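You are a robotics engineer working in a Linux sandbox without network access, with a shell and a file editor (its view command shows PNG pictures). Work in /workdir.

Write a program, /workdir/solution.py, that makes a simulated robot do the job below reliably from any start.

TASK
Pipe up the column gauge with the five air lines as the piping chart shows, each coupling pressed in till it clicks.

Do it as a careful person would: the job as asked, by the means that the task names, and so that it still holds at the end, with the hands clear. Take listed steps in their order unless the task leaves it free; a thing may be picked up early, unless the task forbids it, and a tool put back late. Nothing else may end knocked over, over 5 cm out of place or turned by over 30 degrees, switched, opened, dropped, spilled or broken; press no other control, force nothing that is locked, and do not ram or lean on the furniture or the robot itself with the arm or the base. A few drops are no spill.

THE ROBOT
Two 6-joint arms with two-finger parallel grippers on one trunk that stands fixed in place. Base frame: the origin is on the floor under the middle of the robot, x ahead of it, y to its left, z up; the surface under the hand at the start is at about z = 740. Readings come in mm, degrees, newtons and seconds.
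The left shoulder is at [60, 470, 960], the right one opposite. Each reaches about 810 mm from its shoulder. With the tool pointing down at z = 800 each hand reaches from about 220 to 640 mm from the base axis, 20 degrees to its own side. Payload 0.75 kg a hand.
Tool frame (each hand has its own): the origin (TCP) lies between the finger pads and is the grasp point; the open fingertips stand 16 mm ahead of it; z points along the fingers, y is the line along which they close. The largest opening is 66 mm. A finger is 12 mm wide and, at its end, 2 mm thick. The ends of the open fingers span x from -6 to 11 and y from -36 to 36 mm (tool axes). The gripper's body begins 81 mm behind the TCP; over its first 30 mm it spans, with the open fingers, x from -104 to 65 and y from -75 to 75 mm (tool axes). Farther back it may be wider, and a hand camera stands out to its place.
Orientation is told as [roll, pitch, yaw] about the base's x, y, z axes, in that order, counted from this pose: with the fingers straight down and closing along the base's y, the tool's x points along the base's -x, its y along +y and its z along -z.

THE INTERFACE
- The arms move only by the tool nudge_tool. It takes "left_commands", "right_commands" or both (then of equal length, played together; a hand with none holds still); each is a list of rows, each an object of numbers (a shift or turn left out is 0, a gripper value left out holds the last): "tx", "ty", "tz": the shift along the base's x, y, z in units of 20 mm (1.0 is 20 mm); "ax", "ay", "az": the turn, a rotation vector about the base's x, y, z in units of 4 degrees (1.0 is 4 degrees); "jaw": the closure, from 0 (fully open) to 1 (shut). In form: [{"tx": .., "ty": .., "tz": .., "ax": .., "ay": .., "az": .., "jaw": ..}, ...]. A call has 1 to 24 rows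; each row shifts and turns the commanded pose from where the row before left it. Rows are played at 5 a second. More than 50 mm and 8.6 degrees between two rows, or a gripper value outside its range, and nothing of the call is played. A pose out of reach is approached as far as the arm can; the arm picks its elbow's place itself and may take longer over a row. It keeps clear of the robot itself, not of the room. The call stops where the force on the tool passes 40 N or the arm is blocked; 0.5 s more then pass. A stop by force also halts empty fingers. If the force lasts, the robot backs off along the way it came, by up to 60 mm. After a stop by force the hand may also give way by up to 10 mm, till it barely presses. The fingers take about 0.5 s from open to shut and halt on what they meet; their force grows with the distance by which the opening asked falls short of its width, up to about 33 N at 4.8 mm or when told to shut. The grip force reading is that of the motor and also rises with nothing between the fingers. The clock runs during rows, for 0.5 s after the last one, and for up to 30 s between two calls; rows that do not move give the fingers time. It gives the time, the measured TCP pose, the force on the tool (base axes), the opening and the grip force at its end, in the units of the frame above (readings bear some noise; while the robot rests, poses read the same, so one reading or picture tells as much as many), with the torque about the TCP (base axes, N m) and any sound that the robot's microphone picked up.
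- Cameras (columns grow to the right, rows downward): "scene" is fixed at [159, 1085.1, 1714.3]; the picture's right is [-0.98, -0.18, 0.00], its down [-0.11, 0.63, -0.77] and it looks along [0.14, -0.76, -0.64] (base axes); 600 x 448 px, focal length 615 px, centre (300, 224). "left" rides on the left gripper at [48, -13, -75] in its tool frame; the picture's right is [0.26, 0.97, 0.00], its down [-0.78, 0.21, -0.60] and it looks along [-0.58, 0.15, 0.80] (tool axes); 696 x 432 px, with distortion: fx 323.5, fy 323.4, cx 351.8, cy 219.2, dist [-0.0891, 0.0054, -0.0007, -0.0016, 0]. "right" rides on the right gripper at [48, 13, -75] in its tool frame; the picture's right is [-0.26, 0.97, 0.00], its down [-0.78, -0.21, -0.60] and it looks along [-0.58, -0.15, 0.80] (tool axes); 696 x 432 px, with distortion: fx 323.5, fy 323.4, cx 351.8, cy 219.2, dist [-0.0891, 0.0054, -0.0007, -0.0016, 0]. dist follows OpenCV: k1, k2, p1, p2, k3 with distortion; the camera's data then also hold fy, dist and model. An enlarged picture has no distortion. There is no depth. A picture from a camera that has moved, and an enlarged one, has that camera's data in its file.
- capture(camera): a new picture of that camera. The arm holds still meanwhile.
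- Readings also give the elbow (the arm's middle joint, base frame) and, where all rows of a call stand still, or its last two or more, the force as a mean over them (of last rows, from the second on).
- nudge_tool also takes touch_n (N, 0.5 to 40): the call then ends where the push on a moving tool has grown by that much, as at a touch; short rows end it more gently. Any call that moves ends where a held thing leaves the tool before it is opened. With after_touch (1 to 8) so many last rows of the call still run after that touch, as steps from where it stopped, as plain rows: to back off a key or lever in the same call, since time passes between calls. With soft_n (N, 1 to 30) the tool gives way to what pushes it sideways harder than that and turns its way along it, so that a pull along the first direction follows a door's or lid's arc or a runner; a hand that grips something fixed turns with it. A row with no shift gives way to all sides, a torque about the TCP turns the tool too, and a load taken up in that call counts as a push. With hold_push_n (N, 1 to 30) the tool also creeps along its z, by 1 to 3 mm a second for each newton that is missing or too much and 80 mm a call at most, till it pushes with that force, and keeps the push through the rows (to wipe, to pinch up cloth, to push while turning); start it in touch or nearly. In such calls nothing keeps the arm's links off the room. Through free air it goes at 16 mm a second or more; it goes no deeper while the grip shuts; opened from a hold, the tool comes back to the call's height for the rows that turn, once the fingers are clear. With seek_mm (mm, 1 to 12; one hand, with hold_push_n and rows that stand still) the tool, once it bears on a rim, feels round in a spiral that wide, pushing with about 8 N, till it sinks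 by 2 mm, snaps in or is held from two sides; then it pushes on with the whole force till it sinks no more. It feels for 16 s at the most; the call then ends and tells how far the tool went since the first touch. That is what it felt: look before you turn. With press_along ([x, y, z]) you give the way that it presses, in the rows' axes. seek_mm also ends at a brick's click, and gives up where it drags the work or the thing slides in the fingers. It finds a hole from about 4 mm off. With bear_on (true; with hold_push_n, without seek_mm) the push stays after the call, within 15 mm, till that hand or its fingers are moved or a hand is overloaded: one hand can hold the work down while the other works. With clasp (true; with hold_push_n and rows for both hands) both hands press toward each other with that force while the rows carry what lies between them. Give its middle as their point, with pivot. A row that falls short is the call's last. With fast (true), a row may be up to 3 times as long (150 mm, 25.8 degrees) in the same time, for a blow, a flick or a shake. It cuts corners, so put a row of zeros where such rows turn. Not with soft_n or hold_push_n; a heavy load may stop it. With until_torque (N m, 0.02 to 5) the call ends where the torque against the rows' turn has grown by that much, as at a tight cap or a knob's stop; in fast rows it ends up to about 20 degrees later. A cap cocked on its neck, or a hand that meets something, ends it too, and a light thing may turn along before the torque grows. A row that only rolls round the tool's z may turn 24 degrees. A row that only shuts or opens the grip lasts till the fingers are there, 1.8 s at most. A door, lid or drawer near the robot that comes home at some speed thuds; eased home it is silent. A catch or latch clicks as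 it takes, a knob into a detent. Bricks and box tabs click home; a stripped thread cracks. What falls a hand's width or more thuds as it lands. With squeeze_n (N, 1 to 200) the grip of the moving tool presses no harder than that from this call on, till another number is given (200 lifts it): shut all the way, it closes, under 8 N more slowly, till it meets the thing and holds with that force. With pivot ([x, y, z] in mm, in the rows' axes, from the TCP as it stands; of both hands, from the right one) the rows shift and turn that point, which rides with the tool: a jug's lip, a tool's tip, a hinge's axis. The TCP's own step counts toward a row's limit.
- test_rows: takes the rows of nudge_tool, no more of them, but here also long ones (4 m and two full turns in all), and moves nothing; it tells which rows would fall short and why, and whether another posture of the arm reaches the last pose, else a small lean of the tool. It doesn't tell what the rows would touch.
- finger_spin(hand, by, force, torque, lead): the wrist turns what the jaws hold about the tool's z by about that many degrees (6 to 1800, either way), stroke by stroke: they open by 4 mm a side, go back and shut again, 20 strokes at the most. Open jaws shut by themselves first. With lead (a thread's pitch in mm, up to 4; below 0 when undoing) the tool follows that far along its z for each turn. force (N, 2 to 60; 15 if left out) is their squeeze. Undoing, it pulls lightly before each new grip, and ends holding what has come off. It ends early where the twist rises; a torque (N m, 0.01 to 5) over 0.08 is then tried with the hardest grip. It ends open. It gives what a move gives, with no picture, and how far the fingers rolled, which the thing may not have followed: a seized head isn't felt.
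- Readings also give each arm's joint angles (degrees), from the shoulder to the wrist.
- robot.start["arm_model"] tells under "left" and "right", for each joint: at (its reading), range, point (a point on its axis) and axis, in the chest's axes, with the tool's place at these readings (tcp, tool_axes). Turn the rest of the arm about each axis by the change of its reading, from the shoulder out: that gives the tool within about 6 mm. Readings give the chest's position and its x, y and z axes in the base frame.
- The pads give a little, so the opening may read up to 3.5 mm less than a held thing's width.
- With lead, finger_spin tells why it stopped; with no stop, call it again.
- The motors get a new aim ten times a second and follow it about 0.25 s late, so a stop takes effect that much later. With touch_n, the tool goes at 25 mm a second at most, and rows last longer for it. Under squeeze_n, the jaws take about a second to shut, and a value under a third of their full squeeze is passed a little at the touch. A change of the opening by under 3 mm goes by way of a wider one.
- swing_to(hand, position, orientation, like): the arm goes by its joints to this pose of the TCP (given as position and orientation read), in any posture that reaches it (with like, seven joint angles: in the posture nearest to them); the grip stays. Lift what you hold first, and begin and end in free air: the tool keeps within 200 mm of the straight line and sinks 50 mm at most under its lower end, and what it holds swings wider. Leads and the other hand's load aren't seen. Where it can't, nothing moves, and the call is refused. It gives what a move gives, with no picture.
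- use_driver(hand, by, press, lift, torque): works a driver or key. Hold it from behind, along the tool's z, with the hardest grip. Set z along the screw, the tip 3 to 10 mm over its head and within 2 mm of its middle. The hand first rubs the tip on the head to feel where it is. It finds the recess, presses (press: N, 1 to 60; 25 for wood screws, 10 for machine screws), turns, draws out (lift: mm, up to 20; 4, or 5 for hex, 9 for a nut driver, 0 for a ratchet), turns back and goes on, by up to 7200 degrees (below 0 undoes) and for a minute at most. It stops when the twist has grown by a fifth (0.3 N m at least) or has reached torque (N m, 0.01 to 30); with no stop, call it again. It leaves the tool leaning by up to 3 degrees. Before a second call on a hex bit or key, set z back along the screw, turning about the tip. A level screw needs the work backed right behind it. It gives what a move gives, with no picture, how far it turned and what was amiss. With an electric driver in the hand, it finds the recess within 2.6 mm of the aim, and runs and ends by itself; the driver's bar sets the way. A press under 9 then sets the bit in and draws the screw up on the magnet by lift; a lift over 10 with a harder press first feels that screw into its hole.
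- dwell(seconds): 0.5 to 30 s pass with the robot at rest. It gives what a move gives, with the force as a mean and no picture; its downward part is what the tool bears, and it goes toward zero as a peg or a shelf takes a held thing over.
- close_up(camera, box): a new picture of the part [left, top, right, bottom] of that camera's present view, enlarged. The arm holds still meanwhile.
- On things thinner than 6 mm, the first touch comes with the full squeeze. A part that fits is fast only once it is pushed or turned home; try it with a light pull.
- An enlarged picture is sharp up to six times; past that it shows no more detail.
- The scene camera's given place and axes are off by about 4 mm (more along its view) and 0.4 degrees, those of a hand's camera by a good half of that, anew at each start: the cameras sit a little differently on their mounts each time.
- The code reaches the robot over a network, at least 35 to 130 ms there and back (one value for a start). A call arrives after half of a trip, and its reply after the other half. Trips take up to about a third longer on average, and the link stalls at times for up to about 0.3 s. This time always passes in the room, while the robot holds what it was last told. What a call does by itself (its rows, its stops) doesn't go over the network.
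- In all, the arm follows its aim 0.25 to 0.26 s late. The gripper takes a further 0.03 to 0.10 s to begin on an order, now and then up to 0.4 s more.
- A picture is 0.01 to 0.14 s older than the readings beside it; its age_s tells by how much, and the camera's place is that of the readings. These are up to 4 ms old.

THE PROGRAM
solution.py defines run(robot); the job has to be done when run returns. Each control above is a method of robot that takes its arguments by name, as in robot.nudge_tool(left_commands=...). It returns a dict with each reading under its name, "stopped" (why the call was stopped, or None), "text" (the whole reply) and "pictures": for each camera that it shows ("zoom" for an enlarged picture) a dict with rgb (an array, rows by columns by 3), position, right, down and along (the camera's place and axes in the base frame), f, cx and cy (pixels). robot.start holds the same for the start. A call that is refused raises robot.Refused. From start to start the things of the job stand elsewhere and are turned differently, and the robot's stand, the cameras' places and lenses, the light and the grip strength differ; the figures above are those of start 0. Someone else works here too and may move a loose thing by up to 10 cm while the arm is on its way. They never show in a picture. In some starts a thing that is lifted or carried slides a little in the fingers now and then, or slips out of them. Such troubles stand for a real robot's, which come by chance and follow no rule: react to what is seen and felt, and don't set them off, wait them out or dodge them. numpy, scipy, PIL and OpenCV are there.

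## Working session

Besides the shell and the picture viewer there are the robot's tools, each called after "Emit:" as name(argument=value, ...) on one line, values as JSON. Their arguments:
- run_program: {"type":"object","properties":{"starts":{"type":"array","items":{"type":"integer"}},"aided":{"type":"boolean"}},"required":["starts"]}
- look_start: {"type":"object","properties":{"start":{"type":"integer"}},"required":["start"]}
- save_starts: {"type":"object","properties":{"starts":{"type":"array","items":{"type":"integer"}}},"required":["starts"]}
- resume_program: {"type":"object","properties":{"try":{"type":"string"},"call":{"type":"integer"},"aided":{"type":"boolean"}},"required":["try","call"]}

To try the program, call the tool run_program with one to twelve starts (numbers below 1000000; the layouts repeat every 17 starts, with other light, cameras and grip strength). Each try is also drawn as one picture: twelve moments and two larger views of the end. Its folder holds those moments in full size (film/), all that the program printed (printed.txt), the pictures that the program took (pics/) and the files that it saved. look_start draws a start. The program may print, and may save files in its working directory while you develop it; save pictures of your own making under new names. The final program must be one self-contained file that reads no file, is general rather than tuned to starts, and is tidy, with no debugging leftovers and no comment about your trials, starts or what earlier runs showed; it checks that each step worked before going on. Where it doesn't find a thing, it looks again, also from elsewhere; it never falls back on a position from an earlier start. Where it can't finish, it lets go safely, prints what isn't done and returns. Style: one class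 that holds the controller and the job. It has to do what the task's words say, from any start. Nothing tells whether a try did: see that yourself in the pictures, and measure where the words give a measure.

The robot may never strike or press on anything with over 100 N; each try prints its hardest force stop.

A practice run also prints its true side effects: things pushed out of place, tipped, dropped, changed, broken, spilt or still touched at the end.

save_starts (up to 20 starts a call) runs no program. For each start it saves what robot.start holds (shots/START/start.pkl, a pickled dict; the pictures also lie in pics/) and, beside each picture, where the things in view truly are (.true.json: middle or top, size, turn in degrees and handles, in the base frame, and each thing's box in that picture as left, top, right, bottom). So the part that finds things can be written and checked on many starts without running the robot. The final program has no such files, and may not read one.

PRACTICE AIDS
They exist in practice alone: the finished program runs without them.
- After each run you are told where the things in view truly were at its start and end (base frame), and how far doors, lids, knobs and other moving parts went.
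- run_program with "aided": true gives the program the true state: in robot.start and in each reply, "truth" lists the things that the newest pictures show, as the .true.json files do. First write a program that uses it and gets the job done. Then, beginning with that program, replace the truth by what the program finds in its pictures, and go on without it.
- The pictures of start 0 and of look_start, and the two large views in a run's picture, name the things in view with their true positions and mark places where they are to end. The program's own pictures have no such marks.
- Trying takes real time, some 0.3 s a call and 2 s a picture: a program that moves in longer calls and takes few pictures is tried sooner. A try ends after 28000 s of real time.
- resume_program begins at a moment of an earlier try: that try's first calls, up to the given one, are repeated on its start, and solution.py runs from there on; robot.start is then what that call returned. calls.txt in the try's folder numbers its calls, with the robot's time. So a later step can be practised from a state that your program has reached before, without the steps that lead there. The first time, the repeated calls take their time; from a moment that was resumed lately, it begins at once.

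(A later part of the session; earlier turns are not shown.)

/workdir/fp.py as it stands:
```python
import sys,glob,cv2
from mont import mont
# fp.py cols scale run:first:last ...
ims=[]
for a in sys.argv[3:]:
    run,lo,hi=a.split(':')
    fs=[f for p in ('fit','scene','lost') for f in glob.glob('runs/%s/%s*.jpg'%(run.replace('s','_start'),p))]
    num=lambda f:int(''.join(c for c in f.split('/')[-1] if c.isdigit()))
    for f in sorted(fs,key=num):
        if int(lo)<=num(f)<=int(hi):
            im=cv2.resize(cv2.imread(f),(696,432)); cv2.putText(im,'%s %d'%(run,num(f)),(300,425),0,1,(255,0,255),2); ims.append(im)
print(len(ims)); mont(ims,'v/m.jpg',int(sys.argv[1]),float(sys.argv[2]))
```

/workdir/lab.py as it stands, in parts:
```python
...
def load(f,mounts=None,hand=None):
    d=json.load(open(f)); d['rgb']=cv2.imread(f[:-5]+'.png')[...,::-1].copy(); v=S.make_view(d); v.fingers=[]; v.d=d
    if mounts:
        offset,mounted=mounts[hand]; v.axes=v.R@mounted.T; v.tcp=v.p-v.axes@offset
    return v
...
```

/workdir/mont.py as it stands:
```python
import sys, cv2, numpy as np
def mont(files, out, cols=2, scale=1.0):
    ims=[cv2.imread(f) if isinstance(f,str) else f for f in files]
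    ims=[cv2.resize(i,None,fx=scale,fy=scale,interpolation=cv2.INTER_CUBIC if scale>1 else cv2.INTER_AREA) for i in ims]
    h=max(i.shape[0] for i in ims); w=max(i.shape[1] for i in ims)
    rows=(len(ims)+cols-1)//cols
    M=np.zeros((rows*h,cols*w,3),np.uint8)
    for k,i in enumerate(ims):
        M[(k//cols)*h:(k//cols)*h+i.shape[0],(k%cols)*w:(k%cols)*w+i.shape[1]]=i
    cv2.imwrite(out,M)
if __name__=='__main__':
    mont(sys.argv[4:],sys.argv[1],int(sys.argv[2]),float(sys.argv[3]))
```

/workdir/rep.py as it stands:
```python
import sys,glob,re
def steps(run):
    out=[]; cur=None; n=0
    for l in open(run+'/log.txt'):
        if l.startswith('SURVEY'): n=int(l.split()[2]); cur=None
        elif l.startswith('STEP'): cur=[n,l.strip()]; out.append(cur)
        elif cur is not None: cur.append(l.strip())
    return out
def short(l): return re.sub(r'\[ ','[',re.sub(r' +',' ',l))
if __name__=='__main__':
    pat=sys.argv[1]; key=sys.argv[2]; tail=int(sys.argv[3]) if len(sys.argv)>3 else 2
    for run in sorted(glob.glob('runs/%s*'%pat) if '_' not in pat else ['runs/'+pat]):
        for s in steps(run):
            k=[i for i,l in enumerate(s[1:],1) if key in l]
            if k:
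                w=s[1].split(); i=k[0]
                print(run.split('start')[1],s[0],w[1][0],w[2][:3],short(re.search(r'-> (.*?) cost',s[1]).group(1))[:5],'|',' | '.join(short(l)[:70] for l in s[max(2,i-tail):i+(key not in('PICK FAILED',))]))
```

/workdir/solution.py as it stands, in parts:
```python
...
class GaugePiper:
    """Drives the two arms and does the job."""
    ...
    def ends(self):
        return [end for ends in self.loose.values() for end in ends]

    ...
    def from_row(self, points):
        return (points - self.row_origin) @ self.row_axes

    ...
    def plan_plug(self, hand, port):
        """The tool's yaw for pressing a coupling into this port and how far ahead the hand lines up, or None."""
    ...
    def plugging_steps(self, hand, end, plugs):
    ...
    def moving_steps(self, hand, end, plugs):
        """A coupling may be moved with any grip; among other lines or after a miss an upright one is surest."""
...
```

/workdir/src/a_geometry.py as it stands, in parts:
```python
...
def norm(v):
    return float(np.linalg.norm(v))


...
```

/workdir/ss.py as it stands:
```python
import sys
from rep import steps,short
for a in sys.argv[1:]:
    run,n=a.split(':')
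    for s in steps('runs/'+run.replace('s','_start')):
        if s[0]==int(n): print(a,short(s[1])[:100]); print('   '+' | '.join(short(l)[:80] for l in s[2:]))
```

```bash
cd /workdir && python3 ss.py 026s104:518 026s107:634 026s107:383 026s105:332 026s105:663 026s114:658; python3 fp.py 4 0.55 026s104:540:630; cp v/m.jpg v/m1.jpg; python3 mont.py v/m2.jpg 1 1.0 runs/026_start107/map634.jpg runs/026_start107/map664.jpg runs/026_start107/map801.jpg runs/026_start107/map1085.jpg runs/026_start107/map1165.jpg
```

```text
026s104:518 STEP left blue [278. 1.5] -> B cost 17.5 rank 0 lean 33 skew 17 tilt 0 tail 0 az -0.4 ahead 130 drag
   lying 1.00 [6.9 -5. 0. ] | fit 0.91 [0.2 0.1 -2.3] 1.0 | down miss [-1.2 2. -0.4] 0 | fit 0.83 [0.5 1.8 2.5] -0.0 | down miss [-1. -0.2 0. ] 0 | touch [0.6 1.9 -0.7] True [-0.6, -0.1, -0.8] | width 12.5 | held 0.83 [7.2 -0.9 15. ] [1.1 56. -0.5] | nut 0.80 [0.6 0.5 -2.7] [-1.3 1.6 -0.1] | port off [-12.4 3.3 -8.7] [1.5 1. -1.4] | down miss [0.6 0.5 -0.3] 0 | drift 0.82 [-0.1 0. 0.2] [-0.2 0.3 0. ] | nut 0.58 [5.6 -0. -3. ] [-0.3 3. 10.3] | down miss [-0.3 0.4 0.8] 0 | in [0.7 -1.3 3. ] [-0.2 0.3 1.9] | in [1.6 -1.6 2.9] [-0.3 -0.3 3.2] | in [1.8 -1.6 2.8] [0.5 -0.7 4.6] | in [1.8 -1.7 2.8] [0.6 -0.9 6. ] | in [1.9 -1.8 2.7] [1. -0.2 8.3] | seek False [10. 3.6 -6.9] [-1.2 0.5 2.1] | pr [-0.2 0. -0.1] [1.6 -1.1 3.9] | pr [-0.2 0. -0.2] [-0.4 0.5 6.5] | pr [-0.2 -0.1 -0.3] [-0.1 0.1 9.7] | pr [-0.4 0. -0.5] [2. -0.3 13.1] | press False 4 [-0.4 0. -0.5] [2. -0.3 13.1] | held 0.65 [5.9 -0.8 13.5] [-0.3 68.5 0.2] | socket [5.1 4.1 -4.4] | down miss [-0.5 0.6 -1.1] 2 | down miss [1.2 0.9 0.3] 3 | top [1.7 -1. -1.4] [-1.8 1.3 6.6] | pr [0.1 0. -0.2] [-1.3 0.7 10.2] | pr [0.1 0.3 -2.3] [0.2 -0.1 12.5] | pr [-0.8 2.2 -6.1] [0.4 -0.1 12.4] | pr [-2.7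 2.2 -9.3] [0.3 -0.4 13. ] | pr [-3.7 2.7 -11.3] [0.1 -0.4 14.5] | press False 5 [-3.7 2.7 -11.3] [0.1 -0.4 14.5] | down miss [-0.3 -0.1 -0.7] 1 | down miss [-0. -0.4 -2.3] 3 | top [1.3 -0.4 -3. ] [-2.2 2. 8. ] | pr [0.1 -0.5 -0.3] [-0.7 0.6 10.6] | pr [-1.4 -0.1 -3.9] [0. -0.2 12.2] | pr [-2.4 0.6 -5.5] [0. -0.2 13.7] | pr [-3.7 0.5 -7.5] [0.4 0.1 15.8] | pr [-6.6 0.4 -12. ] [-0.9 0.3 17.7] | press False 5 [-6.6 0.4 -12. ] [-0.9 0.3 17.7] | down miss [0.4 -1. 1.9] 1 | again 0.1 | pulled [0.3 0.6 5.1] [2.2, -0.1, -3.1] | PLUG FAILED 0.1
026s107:634 STEP right green [475.1 -192.4] -> (array([441.9, -267.3]), -85) cost 47.1 rank 22.5 lean 18 skew 0 
   lying 1.00 [6.2 -17.3 0. ] | fit 0.96 [-0.5 0.1 5.2] -0.3 | down miss [-0.5 1. 1. ] 0 | fit 0.89 [-2.4 0.6 -2.6] 0.1 | down miss [1.1 0.1 1.2] 2 | touch [0.1 0.7 6.3] True [-3.5, -1.9, 0.9] | touch [0.1 0.7 6.3] True [-2.7, -1.7, 1.5] | width 0.1 | then 0.1 | PICK FAILED
026s107:383 STEP left blue [341.4 142.8] -> B cost 19.8 rank 10.0 lean 33 skew 0 tilt 0 tail 0 az 5.3 ahead 130 
   lying 0.93 [8.1 -12.3 0. ] | fit 0.87 [-0.7 1. 5.3] -1.0 | down miss [0.5 1.2 -0.1] 0 | fit 0.97 [-1.8 -2.2 0.4] 0.1 | down miss [0.6 0.4 1. ] 0 | touch [0.3 -2.4 -2. ] False [-0.3, 0.3, 0.5] | width 12.6 | STOP call 398 stopped in row 9 (left hand): the held thing left the tool; the co | HEARD call 398 thud | travel False [-13.7 -185.2 1.2] [20. -2. 5.3] [46.9, 22.6, 0.0, 98.6, -15.0, 73. | PLUG FAILED 0.0
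026s105:332 STEP right yellow [487.5 -99.7] -> 1 cost 0.0 rank 18 lean 33 skew 0 tilt 0 tail 0 az -0.3 ahead 130
   lying 0.95 [-0.9 -3.9 0. ] | fit 0.87 [-0.5 0.8 -0.8] 2.0 | down miss [0.2 0.6 2.7] 1 | fit 0.97 [0.3 -0.4 -0.1] 0.3 | down miss [1.1 0.2 0.9] 0 | touch [-0.8 -0.1 -3. ] False [-3.6, -3.1, 3.5] | width 13.0 | then 0.0 | PICK FAILED
026s105:663 STEP left black [381.2 317.1] -> BLOW cost 1.1 rank 0 lean 33 skew 0 tilt 0 tail 0 az 14.7 ahead 130
   lying 1.00 [-4.2 -9.6 0. ] | fit 0.83 [0.7 -0.3 2.5] 0.0 | down miss [-0.4 1.3 0.6] 1 | fit 0.83 [2.6 4.3 3.2] 0.4 | down miss [-0.6 -0. 1.9] 1 | touch [0.2 0.1 -2.5] False [-3.1, 1.0, 1.8] | width 12.8 | STOP call 679 stopped in row 8 (left hand): the held thing left the tool; the co | then 0.1 | PICK FAILED
026s114:658 STEP right red [340.4 -16.1] -> 2 cost 19.6 rank 18 lean 33 skew -17 tilt 0 tail 0 az 0.2 ahead 130 
   lying 1.00 [-2.2 2.7 0. ] | fit 0.83 [0.7 0.1 -0.8] -0.2 | down miss [-0.1 1.2 -1.6] 0 | fit 0.65 [3.1 -0.6 4.7] -0.2 | down miss [-0.3 -0.1 1.7] 2 | touch [-1.1 -0.9 0.6] True [-2.6, -2.5, 0.3] | width 12.7 | STOP call 674 stopped in row 8 (right hand): the held thing left the tool; the c | then 0.0 | PICK FAILED
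3
```

View /workdir/v/m1.jpg

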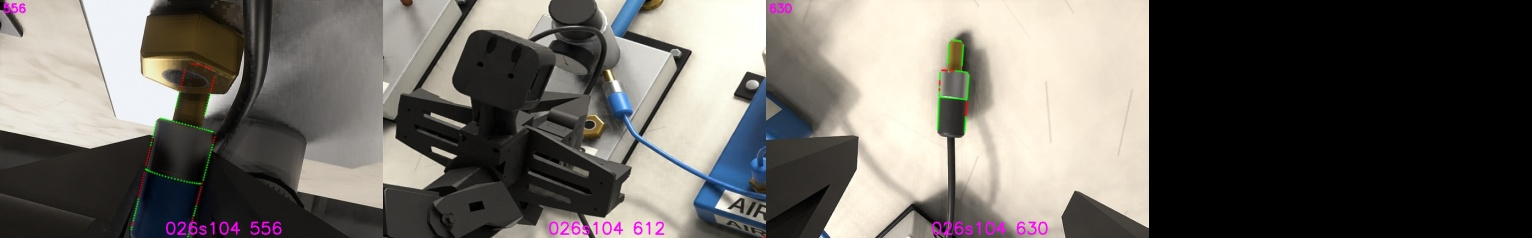

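View /workdir/v/m2.jpg

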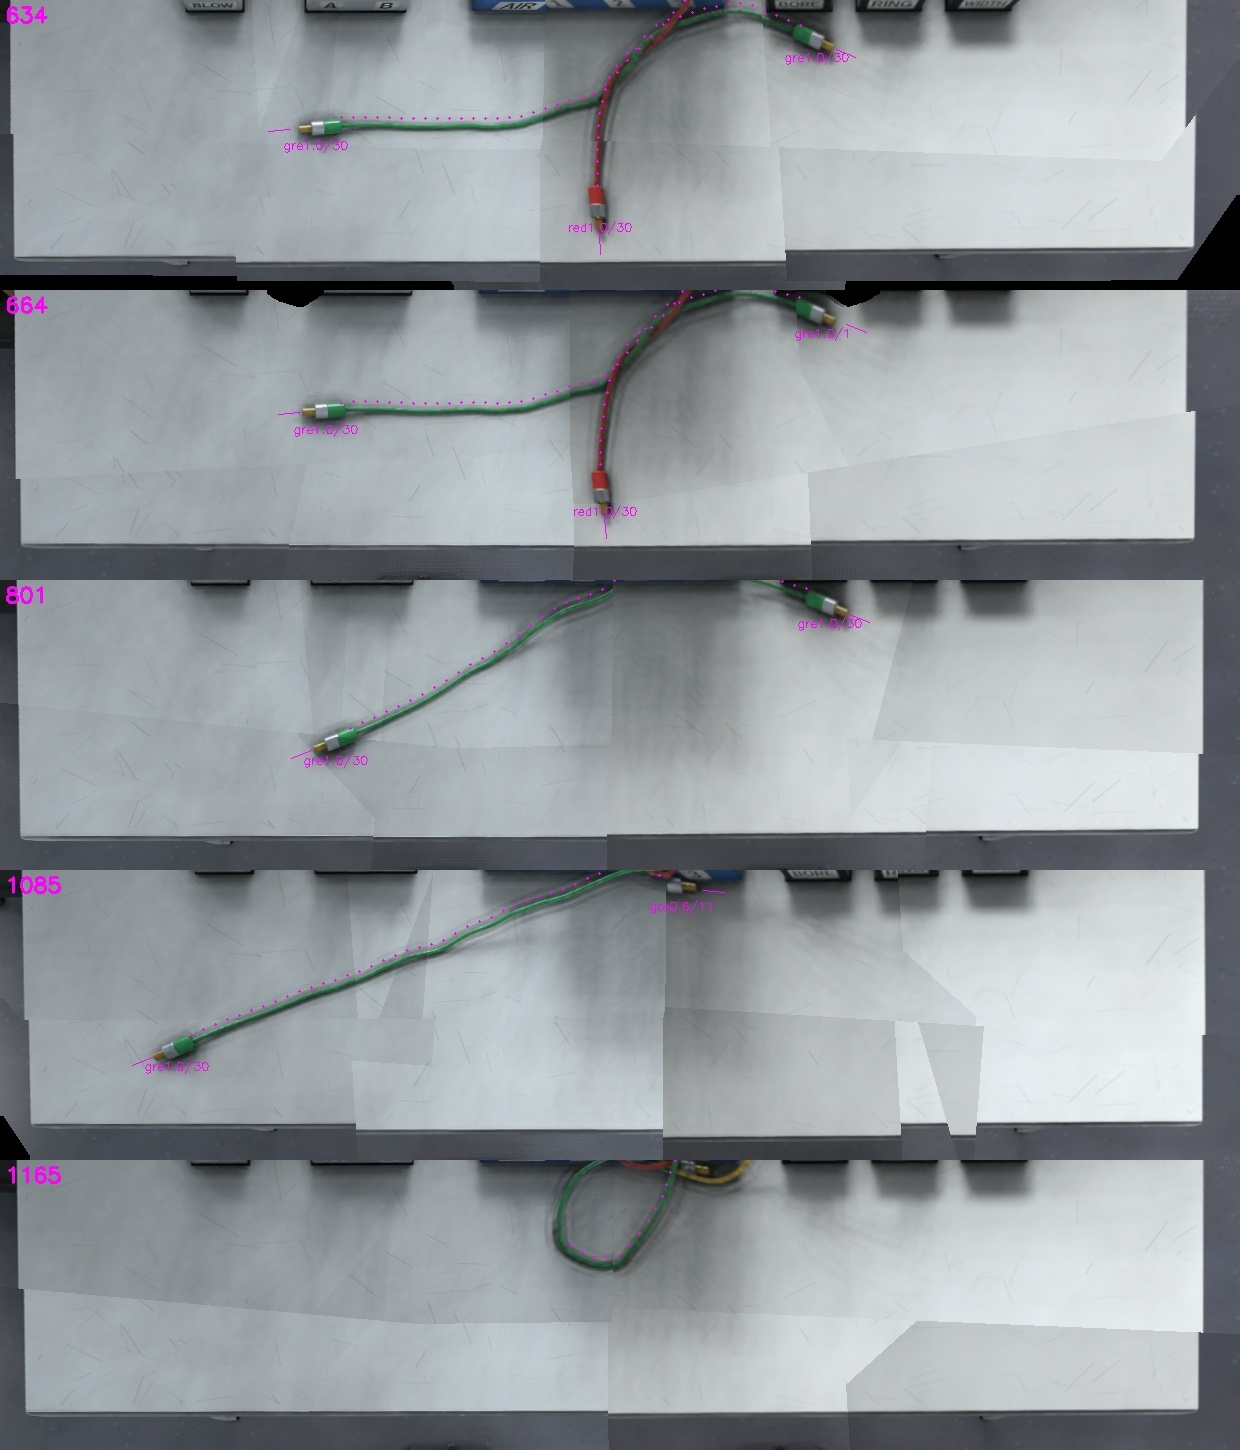

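```bash
cd /workdir && cat > stat2.py <<'EOF'
import glob,re,numpy as np,sys
from rep import steps
def vecs(l): return [np.array([float(x) for x in v.replace(',',' ').split()]) for v in re.findall(r'\[([^\]]*)\]',l)]
rows=[]; socks=[]
for run in sorted(sum([glob.glob('runs/%s*'%p) for p in sys.argv[1:]],[])):
    for s in steps(run):
        L=s[2:]; first=None
        for i,l in enumerate(L):
            if l.startswith('nut'):
                sh=float(l.split()[1]); v=vecs(l)
                second=i>0 and (L[i-1].startswith('drift') or L[i-1].startswith('held') and L[i-2].startswith('drift'))
                if not second: first=sh; continue
                rest=L[i+1:]; j=next((k for k,x in enumerate(rest) if x.startswith(('nut','swept'))),len(rest)); rest=rest[:j]
                if not any(x.startswith('in ') for x in rest): out='nopress'
                else:
                    seek=[x for x in rest if x.startswith('seek')]
                    ok=any(x.startswith(('press True','seek True')) for x in rest)
                    out=('seek ' +str(vecs(seek[0])[0]) if seek else 'direct')+(' ok' if ok else ' FAIL')
                rows.append((run[5:],s[0],first,sh,np.linalg.norm(v[0][:2]),v[0],v[1],out))
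            if l.startswith('socket'):
                rest=L[i+1:]; j=next((k for k,x in enumerate(rest) if x.startswith(('nut','swept','pulled'))),len(rest))
                ok=any(x.startswith('press True') for x in rest[:j])
                held=[x for x in L[:i] if x.startswith('held')]
                seek=[x for x in L[max(0,i-12):i] if x.startswith('seek')]
                socks.append((run[5:],s[0],vecs(l)[0],vecs(held[-1])[1]-vecs(held[-2])[1] if len(held)>1 else None,float(held[-1].split()[1]),vecs(seek[-1])[0] if seek else None,ok))
np.set_printoptions(precision=1,suppress=True)
print(len(rows),'second looks; move pct',np.percentile([r[4] for r in rows],[50,90,95,99]),'share pct',np.percentile([r[3] for r in rows],[1,5,10,50]))
for r in rows:
    if r[4]>2.6 or r[3]<0.66 or 'FAIL' in r[-1]: print(r[0],r[1],r[2],r[3],'%.1f'%r[4],r[5],r[6],r[7])
print(len(socks),'sockets')
ok=[s for s in socks if s[-1]]
print('ok lateral',np.percentile([np.linalg.norm(s[2][:2]) for s in ok],[50,90,99,100]),'depth',np.percentile([s[2][2] for s in ok],[0,50,90,99,100]),'swivel',np.percentile([abs(s[3][1]) for s in ok if s[3] is not None],[50,90,99,100]))
for s in socks:
    if not s[-1] or np.linalg.norm(s[2][:2])>4.5 or s[2][2]>-5.5 or s[5] is not None and np.linalg.norm(s[5][:2])>5: print(*s)
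EOF
python3 stat2.py 021 022 023 026
```

```text
288 second looks; move pct [1.3 2.9 3.9 5.8] share pct [0.4 0.6 0.7 0.9]
021_start1 28 0.64 0.94 2.1 [ 1.7  1.3 -0.3] [-1.4 -3.2 -3.9] seek [ 2.3 -2.7 -8.4] FAIL
021_start12 25 1.0 0.99 0.4 [ 0.2 -0.4 -0. ] [-2.9 -0.6 -0.2] direct FAIL
021_start12 25 1.0 0.97 4.7 [-3.  -3.6  6.4] [-3.1 -1.3 -0.5] direct FAIL
021_start12 298 0.76 0.69 2.1 [ 2.  -0.6  3.2] [ 1.9  1.  -3.6] seek [-1.9 -3.4 -3.4] FAIL
021_start12 298 0.76 0.64 1.5 [-1.5  0.2  0.5] [ 2.5  0.8 -5.2] direct ok
021_start18 28 1.0 0.9 0.6 [ 0.5 -0.4  1. ] [-1.4 -3.1 -3.6] direct FAIL
021_start19 25 0.75 0.97 1.2 [ 1.  -0.7  0.7] [-1.  -0.1 -1.5] direct FAIL
021_start2 25 0.91 0.97 0.2 [ 0.2 -0.1  0.9] [-1.5  0.7 -1.3] direct FAIL
021_start7 25 0.95 0.91 1.7 [ 0.3 -1.7 -1. ] [-0.8 -2.5 -2.8] direct FAIL
022_start5 137 0.99 0.94 2.0 [ 1.8 -0.8  0.5] [-3.1 -2.3  3.1] direct FAIL
022_start9 25 0.81 0.78 0.5 [0.4 0.3 0.2] [1.5 0.6 2.6] seek [ 1.4  2.7 -3.5] FAIL
023_start10 25 0.97 0.99 2.9 [-1.  -2.7  1.1] [-1.3  3.   0.4] direct ok
023_start10 189 0.88 1.0 3.4 [ 0.1 -3.4  1.2] [-1.8  2.3  0.8] direct ok
023_start10 510 0.89 0.44 1.5 [1.  1.1 0.7] [-4.1 -3.6  2.9] nopress
023_start10 714 1.0 0.64 2.8 [-1.6 -2.3  1.9] [-1.6  3.   0.1] direct ok
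023_start13 228 0.89 0.9 2.6 [ 2.4 -1.1  0.4] [-1.  -0.5  1.8] direct ok
023_start13 281 0.78 0.65 3.3 [ 2.2 -2.4 -1. ] [-2.1  4.5  0.8] seek [-2.6 -2.  -9.4] ok
023_start14 103 0.99 1.0 2.9 [ 1.1 -2.7  0.6] [-1.6  1.2  5.3] direct ok
023_start14 333 0.79 0.72 1.0 [-1.   0.1 -1. ] [-0.7 -3.4 -2.6] seek [ -4.7  -5.3 -10.6] FAIL
023_start14 724 0.72 0.84 3.7 [-3.6  1.   0.5] [ 0.8  1.1 -0.8] seek [ 2.3 -2.8 -8.6] ok
023_start15 606 0.69 0.35 2.3 [ 2.3 -0.3  1.7] [ 8.3  4.2 -2.3] nopress
023_start22 155 0.59 0.6 3.9 [ 2.9 -2.6 -2.6] [-2.3 -0.2  3.2] seek [-0.3  2.1 -3.1] FAIL
023_start22 214 0.87 0.6 0.8 [ 0.4 -0.7  1.1] [-3.1  1.2  4.1] direct ok
023_start22 556 0.78 0.72 2.7 [ 2.1  1.7 -0.1] [ 3.1 -2.4 -7.1] nopress
023_start22 556 0.78 0.17 13.4 [  3.8 -12.9 -16.6] [1.5 6.5 1. ] nopress
023_start22 713 0.65 0.7 4.6 [-4.6  0.4  1. ] [-3.7  0.4  3.5] direct ok
023_start22 939 0.55 0.55 4.8 [ 4.8 -0.1  1.4] [ 3.5 -2.1 -5.5] nopress
023_start22 939 0.55 0.43 4.0 [-0.1  4.  -0.2] [ 3.1 -5.4 -3.9] nopress
023_start26 552 0.76 0.73 3.0 [ 3.  -0.4 -0.3] [ 1.5 -1.9 -2.6] seek [-1.  -0.6 -8.4] ok
023_start35 408 0.93 0.94 2.6 [ 0.4 -2.6 -1.2] [-1.5 -2.8 -3.3] direct ok
023_start35 556 0.85 0.96 3.2 [-0.3 -3.2 -0.3] [-1.7 -3.8 -2.8] seek [ 4.5  0.  -8.4] ok
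023_start36 25 0.82 0.84 3.0 [-0.7  2.9  3.2] [ 6.1  4.1 -3.5] direct ok
023_start36 297 0.8 0.6 2.1 [1.6 1.3 1.9] [ 5.  -0.4 -5.4] seek [-0.1 -2.3 -9.6] ok
023_start37 167 0.95 0.96 0.9 [-0.5  0.8  1.2] [ 4.  -0.4 -1. ] seek [ 3.7 -0.5 -5.5] FAIL
023_start37 490 0.92 0.79 1.6 [1.5 0.6 0.2] [ 3.5 -1.5 -0.9] direct FAIL
023_start45 464 0.92 0.7 5.6 [ 5.4 -1.6 -1.3] [-2.8  1.8  2.6] seek [10.   7.1 -6.8] FAIL
023_start45 464 0.92 0.55 7.9 [-7.  -3.7  1.7] [-2.7 -0.3  4.1] nopress
023_start45 698 0.86 0.89 2.7 [ 2.5 -0.9  0.1] [-1.2 -1.5  1.7] direct ok
023_start46 218 0.83 0.27 2.0 [-2.   0.2  2.8] [ 4.2  6.  -7.2] nopress
023_start46 324 0.97 0.65 1.3 [-0.2 -1.3 -0.1] [-2.6  1.7  2.4] direct FAIL
023_start46 439 0.9 0.64 1.2 [ 1.2 -0.   0.4] [ 2.  -4.1 -0.5] direct ok
023_start46 611 0.6 0.46 1.6 [-1.5  0.6 -1.6] [ 0.8 -3.6 -2.2] nopress
023_start46 691 0.55 0.59 1.9 [ 1.8 -0.5 -2.9] [ 0.9  4.  -7.9] nopress
023_start46 691 0.55 0.58 5.2 [-5.2  0.1  1.5] [ 2.1  0.4 -2.5] direct ok
026_start102 25 0.99 0.92 3.1 [ 0.7 -3.   1. ] [-4.4  0.6  4.1] direct ok
026_start102 82 0.78 0.8 1.2 [-0.6  1.   1.6] [ 2.8 -2.5 -2.8] seek [-2.  -2.1 -3.2] FAIL
026_start102 168 0.92 0.95 1.1 [-0.6 -0.9  0.7] [-4.7  2.9  4.4] direct FAIL
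026_start102 559 0.87 0.48 3.4 [ 2.5 -2.3  0.2] [-5.2  3.   4.1] nopress
026_start103 461 0.56 0.63 1.3 [-0.6  1.1  1.9] [ 1.4  1.2 -1.8] seek [-2.   0.2 -6.1] ok
026_start103 537 0.91 0.9 3.1 [-1.  -2.9  0.4] [-1.2 -3.5 -0.4] direct ok
026_start104 518 0.8 0.58 5.6 [ 5.6 -0.  -3. ] [-0.3  3.  10.3] seek [10.   3.6 -6.9] FAIL
026_start105 500 0.86 0.56 4.7 [ 4.5 -1.2 -0.9] [ 3.9 -2.   0.5] nopress
026_start105 500 0.86 0.88 3.6 [-3.   1.9  1.9] [ 3.4 -1.3 -0.3] direct ok
026_start106 294 0.91 0.46 5.1 [-4.1  3.1  0.6] [ 3.2  0.9 -4.8] nopress
026_start106 600 0.73 0.53 7.2 [-4.8  5.4  2.5] [ 1.9 -0.1 -5.6] nopress
026_start106 600 0.77 0.71 4.2 [4.1 0.7 0. ] [ 1.7 -2.7 -0.2] direct ok
026_start107 413 0.7 0.82 3.0 [ 2.9 -0.6 -0.3] [ 5.3 -4.1 -4.4] seek [-4.8 -1.4 -6.3] ok
026_start107 696 0.61 0.9 3.9 [ 3.3  2.  -0.3] [ 3.5 -4.5 -3. ] direct ok
026_start110 663 0.73 0.58 0.5 [ 0.  -0.5  1.3] [ 1.9 -3.  -1.8] direct ok
026_start111 661 0.75 0.49 1.7 [ 1.5  0.9 -0.4] [ 2.5 -0.3 -0.1] nopress
026_start112 203 1.0 0.94 1.1 [0.8 0.8 0.8] [-1.  -3.9  2.3] direct FAIL
026_start112 373 0.88 0.45 1.3 [0.9 0.9 0.9] [-2.2 -3.   4.9] nopress
026_start114 241 0.77 0.47 3.5 [-3.2  1.3  0. ] [ 1.5 -3.7 -5.8] nopress
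026_start114 808 0.68 0.84 4.0 [ 3.9 -0.7 -0.9] [ 1.3 -0.9 -2.2] direct ok
152 sockets
ok lateral [1.5 2.7 5.1 6.1] depth [-25.3  -9.4  -7.4  -6.2  -6. ] swivel [ 1.7  5.6 12.7 13.7]
021_start1 28 [-0.8 -1.3 -7.2] [-0.7  5.8  0.4] 0.71 [ 2.3 -2.7 -8.4] False
021_start12 25 [ 2.   0.4 -6.8] [ 0.7 -2.8 -0.3] 0.67 None False
021_start12 25 [ -8.    2.5 -23.3] [-0.4  1.7  0.1] 0.35 None False
021_start12 298 [-7.9 -3.9  0.7] [ 0.5  9.9 -0.3] 0.78 [-1.9 -3.4 -3.4] False
021_start18 28 [-0.6 -0.  -6.5] [ 0.8  1.2 -0.5] 0.66 None False
021_start19 25 [ 0.3  0.  -8.2] [ 0.4  1.5 -0.2] 0.68 None False
021_start2 25 [ 1.7  0.4 -7.4] [ 0.1  0.3 -0.1] 0.65 None False
021_start7 25 [-1.1 -0.2 -7.4] [-0.1  1.7  0. ] 0.6 None False
022_start5 137 [ -2.8  -0.2 -10.9] [-0.7 10.5  0.5] 0.5 None False
022_start9 25 [0.8 6.1 0.4] [-0.5  1.8  0.4] 0.76 [ 1.4  2.7 -3.5] False
023_start14 333 [-18.6  -5.5  -6.6] [-0.7 30.4  0.4] 0.75 [ -4.7  -5.3 -10.6] False
023_start22 155 [-9.2  4.   0.2] [ 0.4 19.4 -0.4] 0.77 [-0.3  2.1 -3.1] False
023_start37 167 [-6.5 -0.9 -1.6] [ 0.  20.6  0. ] 0.7 [ 3.7 -0.5 -5.5] False
023_start37 167 [ 5.3 -0.9 -9.2] [-0.5 -2.5  0.4] 0.58 None True
023_start45 464 [11.7  7.5 -5. ] [ 0.2 -6.4 -0.2] 0.7 [10.   7.1 -6.8] False
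026_start102 82 [-4.6 -1.1 -1.4] [-0.5  7.6  0.4] 0.74 [-2.  -2.1 -3.2] False
026_start104 518 [ 5.1  4.1 -4.4] [-1.4 12.5  0.7] 0.65 [10.   3.6 -6.9] False
026_start105 975 [ -6.    1.  -25.3] [ 0.7 -0.1 -0.7] 0.19 None True
```

```bash
cd /workdir && cat lab.py | head -30; cat q.py; cat > k2.py <<'EOF'
import sys,pickle,numpy as np
import solution as S
def me_at(a):
    run,n=a.split(':'); st=pickle.load(open('runs/%s/state%03d.pkl'%(run.replace('s','_start'),int(n)),'rb'))
    me=S.GaugePiper.__new__(S.GaugePiper); me.__dict__.update(st); me.reading={'clock':0}; return me
if __name__=='__main__':
  S.dbg=lambda *a:None
  for a in sys.argv[1:]:
    me=me_at(a); plugs={(h,p):me.plan_plug(h,p) for h in S.SIDE for p in S.PORTS}
    print(a,[ (e.colour,me.from_row(e.p)[:2].round(),round(e.yaw),round(e.clearance)) for e in me.ends()])
    for e in me.ends():
        for h in S.SIDE:
            for s in list(me.plugging_steps(h,e,plugs))+list(me.moving_steps(h,e,plugs)):
                print('   ',e.colour,me.from_row(e.p)[:2].round(),h,s.port,'cost %.0f rank %.0f'%(s.cost,s.rank),vars(s.grip))
EOF
python3 k2.py 026s107:352 026s107:634 026s107:664 026s107:801 026s107:864
```

```text
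import solution as S, numpy as np, pickle, json, glob, cv2, re, os
from types import SimpleNamespace as NS
S.dbg_fit=lambda *a:0
def views(run):
    """call number -> lazy view"""
    calls=[int(l.split()[0]) for l in open(run+'/calls.txt') if 'close_up' in l]
    fs=sorted(glob.glob(run+'/pics/*zoom.json'),key=lambda f:int(os.path.basename(f).split('_')[0]))
    return dict(zip(calls,fs))
def load(f,mounts=None,hand=None):
    d=json.load(open(f)); d['rgb']=cv2.imread(f[:-5]+'.png')[...,::-1].copy(); v=S.make_view(d); v.fingers=[]; v.d=d
    if mounts:
        offset,mounted=mounts[hand]; v.axes=v.R@mounted.T; v.tcp=v.p-v.axes@offset
    return v
def state(run,k=0): return pickle.load(open(sorted(glob.glob(run+'/state*.pkl'))[k],'rb'))
def fits(run):
    """(kind, hand, call, logline) for each fit picture, in order"""
    ns=sorted(int(f[-7:-4]) for f in glob.glob(run+'/fit*.jpg')); out=[]; hand=None; i=0; prev=None
    for l in open(run+'/log.txt'):
        w=l.split()
        if not w: continue
        if w[0]=='STEP': hand=w[1]
        if w[0] in('lying','held','drift','nut') and l.startswith('   '):
            if w[0]=='nut' and prev=='drift': out.append(('nut2',hand,ns[i-1],l))
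            elif w[0]=='nut' and prev=='held' and len(out)>1 and out[-2][0]=='drift': out.append(('nut2',hand,ns[i-2],l))
            elif i<len(ns): out.append((w[0],hand,ns[i],l)); i+=1
            prev=w[0]
    return out
def draw(v,outline,fit):
    im=v.rgb[...,::-1].copy(); _,px,_,_=S.edge_points(v,outline,fit.p,fit.R)
    for u in px: cv2.circle(im,(int(u[0]*16),int(u[1]*16)),12,(0,0,255),-1,cv2.LINE_AA,4)
from lab import *
import sys
def me_at(run,n):
    st=pickle.load(open('runs/%s/state%03d.pkl'%(run,n),'rb')); me=S.GaugePiper.__new__(S.GaugePiper); me.__dict__.update(st); return me
if __name__=='__main__':
    me=me_at('020_start11',1005); e=me.ends()[0]; print(e, me.from_row(e.p))
    for h in S.SIDE:
        for lean in (33,18,0):
            for sk in (0,180):
                tcp,ax=S.grip_point(e.p,e.yaw+sk,lean),S.tool_axes(e.yaw+sk,lean)
                print(h,lean,sk,S.posture(h,tcp,ax),S.posture(h,tcp+90*S.UP,ax) is not None,me.collides(tcp,ax))
026s107:352 [('blue', array([-243., -341.]), -94, 30), ('blue', array([-206.,   17.]), 83, 30), ('red', array([-148.,  115.]), 135, 17), ('green', array([ -60., -193.]), -112, 30), ('green', array([-152.,  314.]), 96, 30)]
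    blue [-243. -341.] right None cost 65 rank 0 {'skew': np.int64(0), 'lean': 33, 'tilt': 0, 'cost': np.float64(0.0)}
    blue [-243. -341.] right None cost 74 rank 0 {'skew': np.int64(180), 'lean': 33, 'tilt': 0, 'cost': np.float64(0.0)}
    blue [-206.   17.] left None cost 47 rank 0 {'skew': np.int64(0), 'lean': 0, 'tilt': 0, 'cost': np.float64(0.0)}
    blue [-206.   17.] left None cost 56 rank 0 {'skew': np.int64(180), 'lean': 33, 'tilt': 0, 'cost': np.float64(0.0)}
    blue [-206.   17.] right None cost 47 rank 0 {'skew': np.int64(0), 'lean': 33, 'tilt': 0, 'cost': np.float64(0.0)}
    blue [-206.   17.] right None cost 77 rank 0 {'skew': np.int64(180), 'lean': 0, 'tilt': 0, 'cost': np.float64(0.0)}
    red [-148.  115.] left None cost 60 rank 0 {'skew': np.int64(0), 'lean': 18, 'tilt': 0, 'cost': np.float64(6.224286082529216)}
    red [-148.  115.] left None cost 75 rank 0 {'skew': np.int64(190), 'lean': 18, 'tilt': 0, 'cost': np.float64(10.0)}
    green [ -60. -193.] right None cost 66 rank 22 {'skew': np.int64(0), 'lean': 18, 'tilt': 20, 'cost': np.float64(20.0)}
    green [ -60. -193.] right None cost 92 rank 22 {'skew': np.int64(190), 'lean': 33, 'tilt': 20, 'cost': np.float64(32.04514462638953)}
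    green [-152.  314.] left 3 cost 59 rank 124 {'skew': 0, 'lean': 33, 'tilt': 0, 'cost': 0.0}
    green [-152.  314.] left None cost 62 rank 22 {'skew': np.int64(0), 'lean': 33, 'tilt': 0, 'cost': np.float64(0.0)}
    green [-152.  314.] left None cost 71 rank 22 {'skew': np.int64(180), 'lean': 33, 'tilt': 0, 'cost': np.float64(0.0)}
026s107:634 [('red', array([-241.,   43.]), -176, 30), ('green', array([ -71., -175.]), -114, 30), ('green', array([-157.,  327.]), 95, 30)]
    red [-241.   43.] left 2 cost 8 rank 98 {'skew': 6, 'lean': 33, 'tilt': 0, 'cost': 6.9362473034897905}
    red [-241.   43.] left None cost 66 rank 55 {'skew': np.int64(10), 'lean': 33, 'tilt': 0, 'cost': np.float64(10.0)}
    red [-241.   43.] left None cost 58 rank 55 {'skew': np.int64(180), 'lean': 0, 'tilt': 0, 'cost': np.float64(0.0)}
    red [-241.   43.] right None cost 46 rank 55 {'skew': np.int64(0), 'lean': 0, 'tilt': 0, 'cost': np.float64(0.0)}
    red [-241.   43.] right None cost 55 rank 55 {'skew': np.int64(180), 'lean': 0, 'tilt': 0, 'cost': np.float64(0.0)}
    green [ -71. -175.] right None cost 47 rank 22 {'skew': np.int64(0), 'lean': 18, 'tilt': 0, 'cost': np.float64(1.071304102377826)}
    green [ -71. -175.] right None cost 55 rank 22 {'skew': np.int64(180), 'lean': 33, 'tilt': 0, 'cost': np.float64(0.0)}
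    green [-157.  327.] left 3 cost 52 rank 126 {'skew': 0, 'lean': 33, 'tilt': 0, 'cost': 0.0}
    green [-157.  327.] left None cost 63 rank 22 {'skew': np.int64(0), 'lean': 33, 'tilt': 0, 'cost': np.float64(0.0)}
    green [-157.  327.] left None cost 72 rank 22 {'skew': np.int64(180), 'lean': 33, 'tilt': 0, 'cost': np.float64(0.0)}
026s107:664 [('red', array([-235.,   37.]), -175, 30), ('green', array([-151.,  316.]), 93, 30), ('green', array([ -57., -185.]), -112, 1)]
    red [-235.   37.] left 2 cost 13 rank 98 {'skew': 12, 'lean': 33, 'tilt': 0, 'cost': 12.0}
    red [-235.   37.] left None cost 67 rank 55 {'skew': np.int64(10), 'lean': 33, 'tilt': 0, 'cost': np.float64(10.747386155207277)}
    red [-235.   37.] left None cost 58 rank 55 {'skew': np.int64(180), 'lean': 0, 'tilt': 0, 'cost': np.float64(0.0)}
    red [-235.   37.] right None cost 46 rank 55 {'skew': np.int64(0), 'lean': 0, 'tilt': 0, 'cost': np.float64(0.0)}
    red [-235.   37.] right None cost 55 rank 55 {'skew': np.int64(180), 'lean': 0, 'tilt': 0, 'cost': np.float64(0.0)}
    green [-151.  316.] left 3 cost 59 rank 126 {'skew': 0, 'lean': 33, 'tilt': 0, 'cost': 0.0}
    green [-151.  316.] left None cost 62 rank 22 {'skew': np.int64(0), 'lean': 33, 'tilt': 0, 'cost': np.float64(0.0)}
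    green [-151.  316.] left None cost 71 rank 22 {'skew': np.int64(180), 'lean': 33, 'tilt': 0, 'cost': np.float64(0.0)}
    green [ -57. -185.] right None cost 146 rank 22 {'skew': np.int64(0), 'lean': 0, 'tilt': 20, 'cost': np.float64(20.0)}
    green [ -57. -185.] right None cost 170 rank 22 {'skew': np.int64(190), 'lean': 0, 'tilt': 20, 'cost': np.float64(30.0)}
026s107:801 [('green', array([-192.,  306.]), 111, 30), ('green', array([ -58., -188.]), -112, 30)]
    green [-192.  306.] left 3 cost 59 rank 80 {'skew': 0, 'lean': 33, 'tilt': 0, 'cost': 0.0}
    green [-192.  306.] left None cost 62 rank 15 {'skew': np.int64(0), 'lean': 33, 'tilt': 0, 'cost': np.float64(0.0)}
    green [-192.  306.] left None cost 71 rank 15 {'skew': np.int64(180), 'lean': 33, 'tilt': 0, 'cost': np.float64(0.0)}
    green [ -58. -188.] right None cost 90 rank 15 {'skew': np.int64(0), 'lean': 0, 'tilt': 20, 'cost': np.float64(20.0)}
    green [ -58. -188.] right None cost 114 rank 15 {'skew': np.int64(190), 'lean': 0, 'tilt': 20, 'cost': np.float64(30.0)}
026s107:864 [('green', array([-143.,  399.]), 104, 30), ('green', array([ -51., -126.]), -106, 30)]
    green [-143.  399.] left 3 cost 59 rank 94 {'skew': 0, 'lean': 33, 'tilt': 0, 'cost': 0.0}
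    green [-143.  399.] left None cost 64 rank 45 {'skew': np.int64(0), 'lean': 33, 'tilt': 0, 'cost': np.float64(0.0)}
    green [-143.  399.] left None cost 73 rank 45 {'skew': np.int64(180), 'lean': 33, 'tilt': 0, 'cost': np.float64(0.0)}
    green [ -51. -126.] right None cost 71 rank 45 {'skew': np.int64(0), 'lean': 18, 'tilt': 20, 'cost': np.float64(24.447900529413346)}
    green [ -51. -126.] right None cost 82 rank 45 {'skew': np.int64(180), 'lean': 33, 'tilt': 20, 'cost': np.float64(26.868865445884637)}
```

```bash
cd /workdir && python3 fp.py 3 0.8 026s104:530:545 023s45:476:492 023s22:168:180
```

```text
9
```

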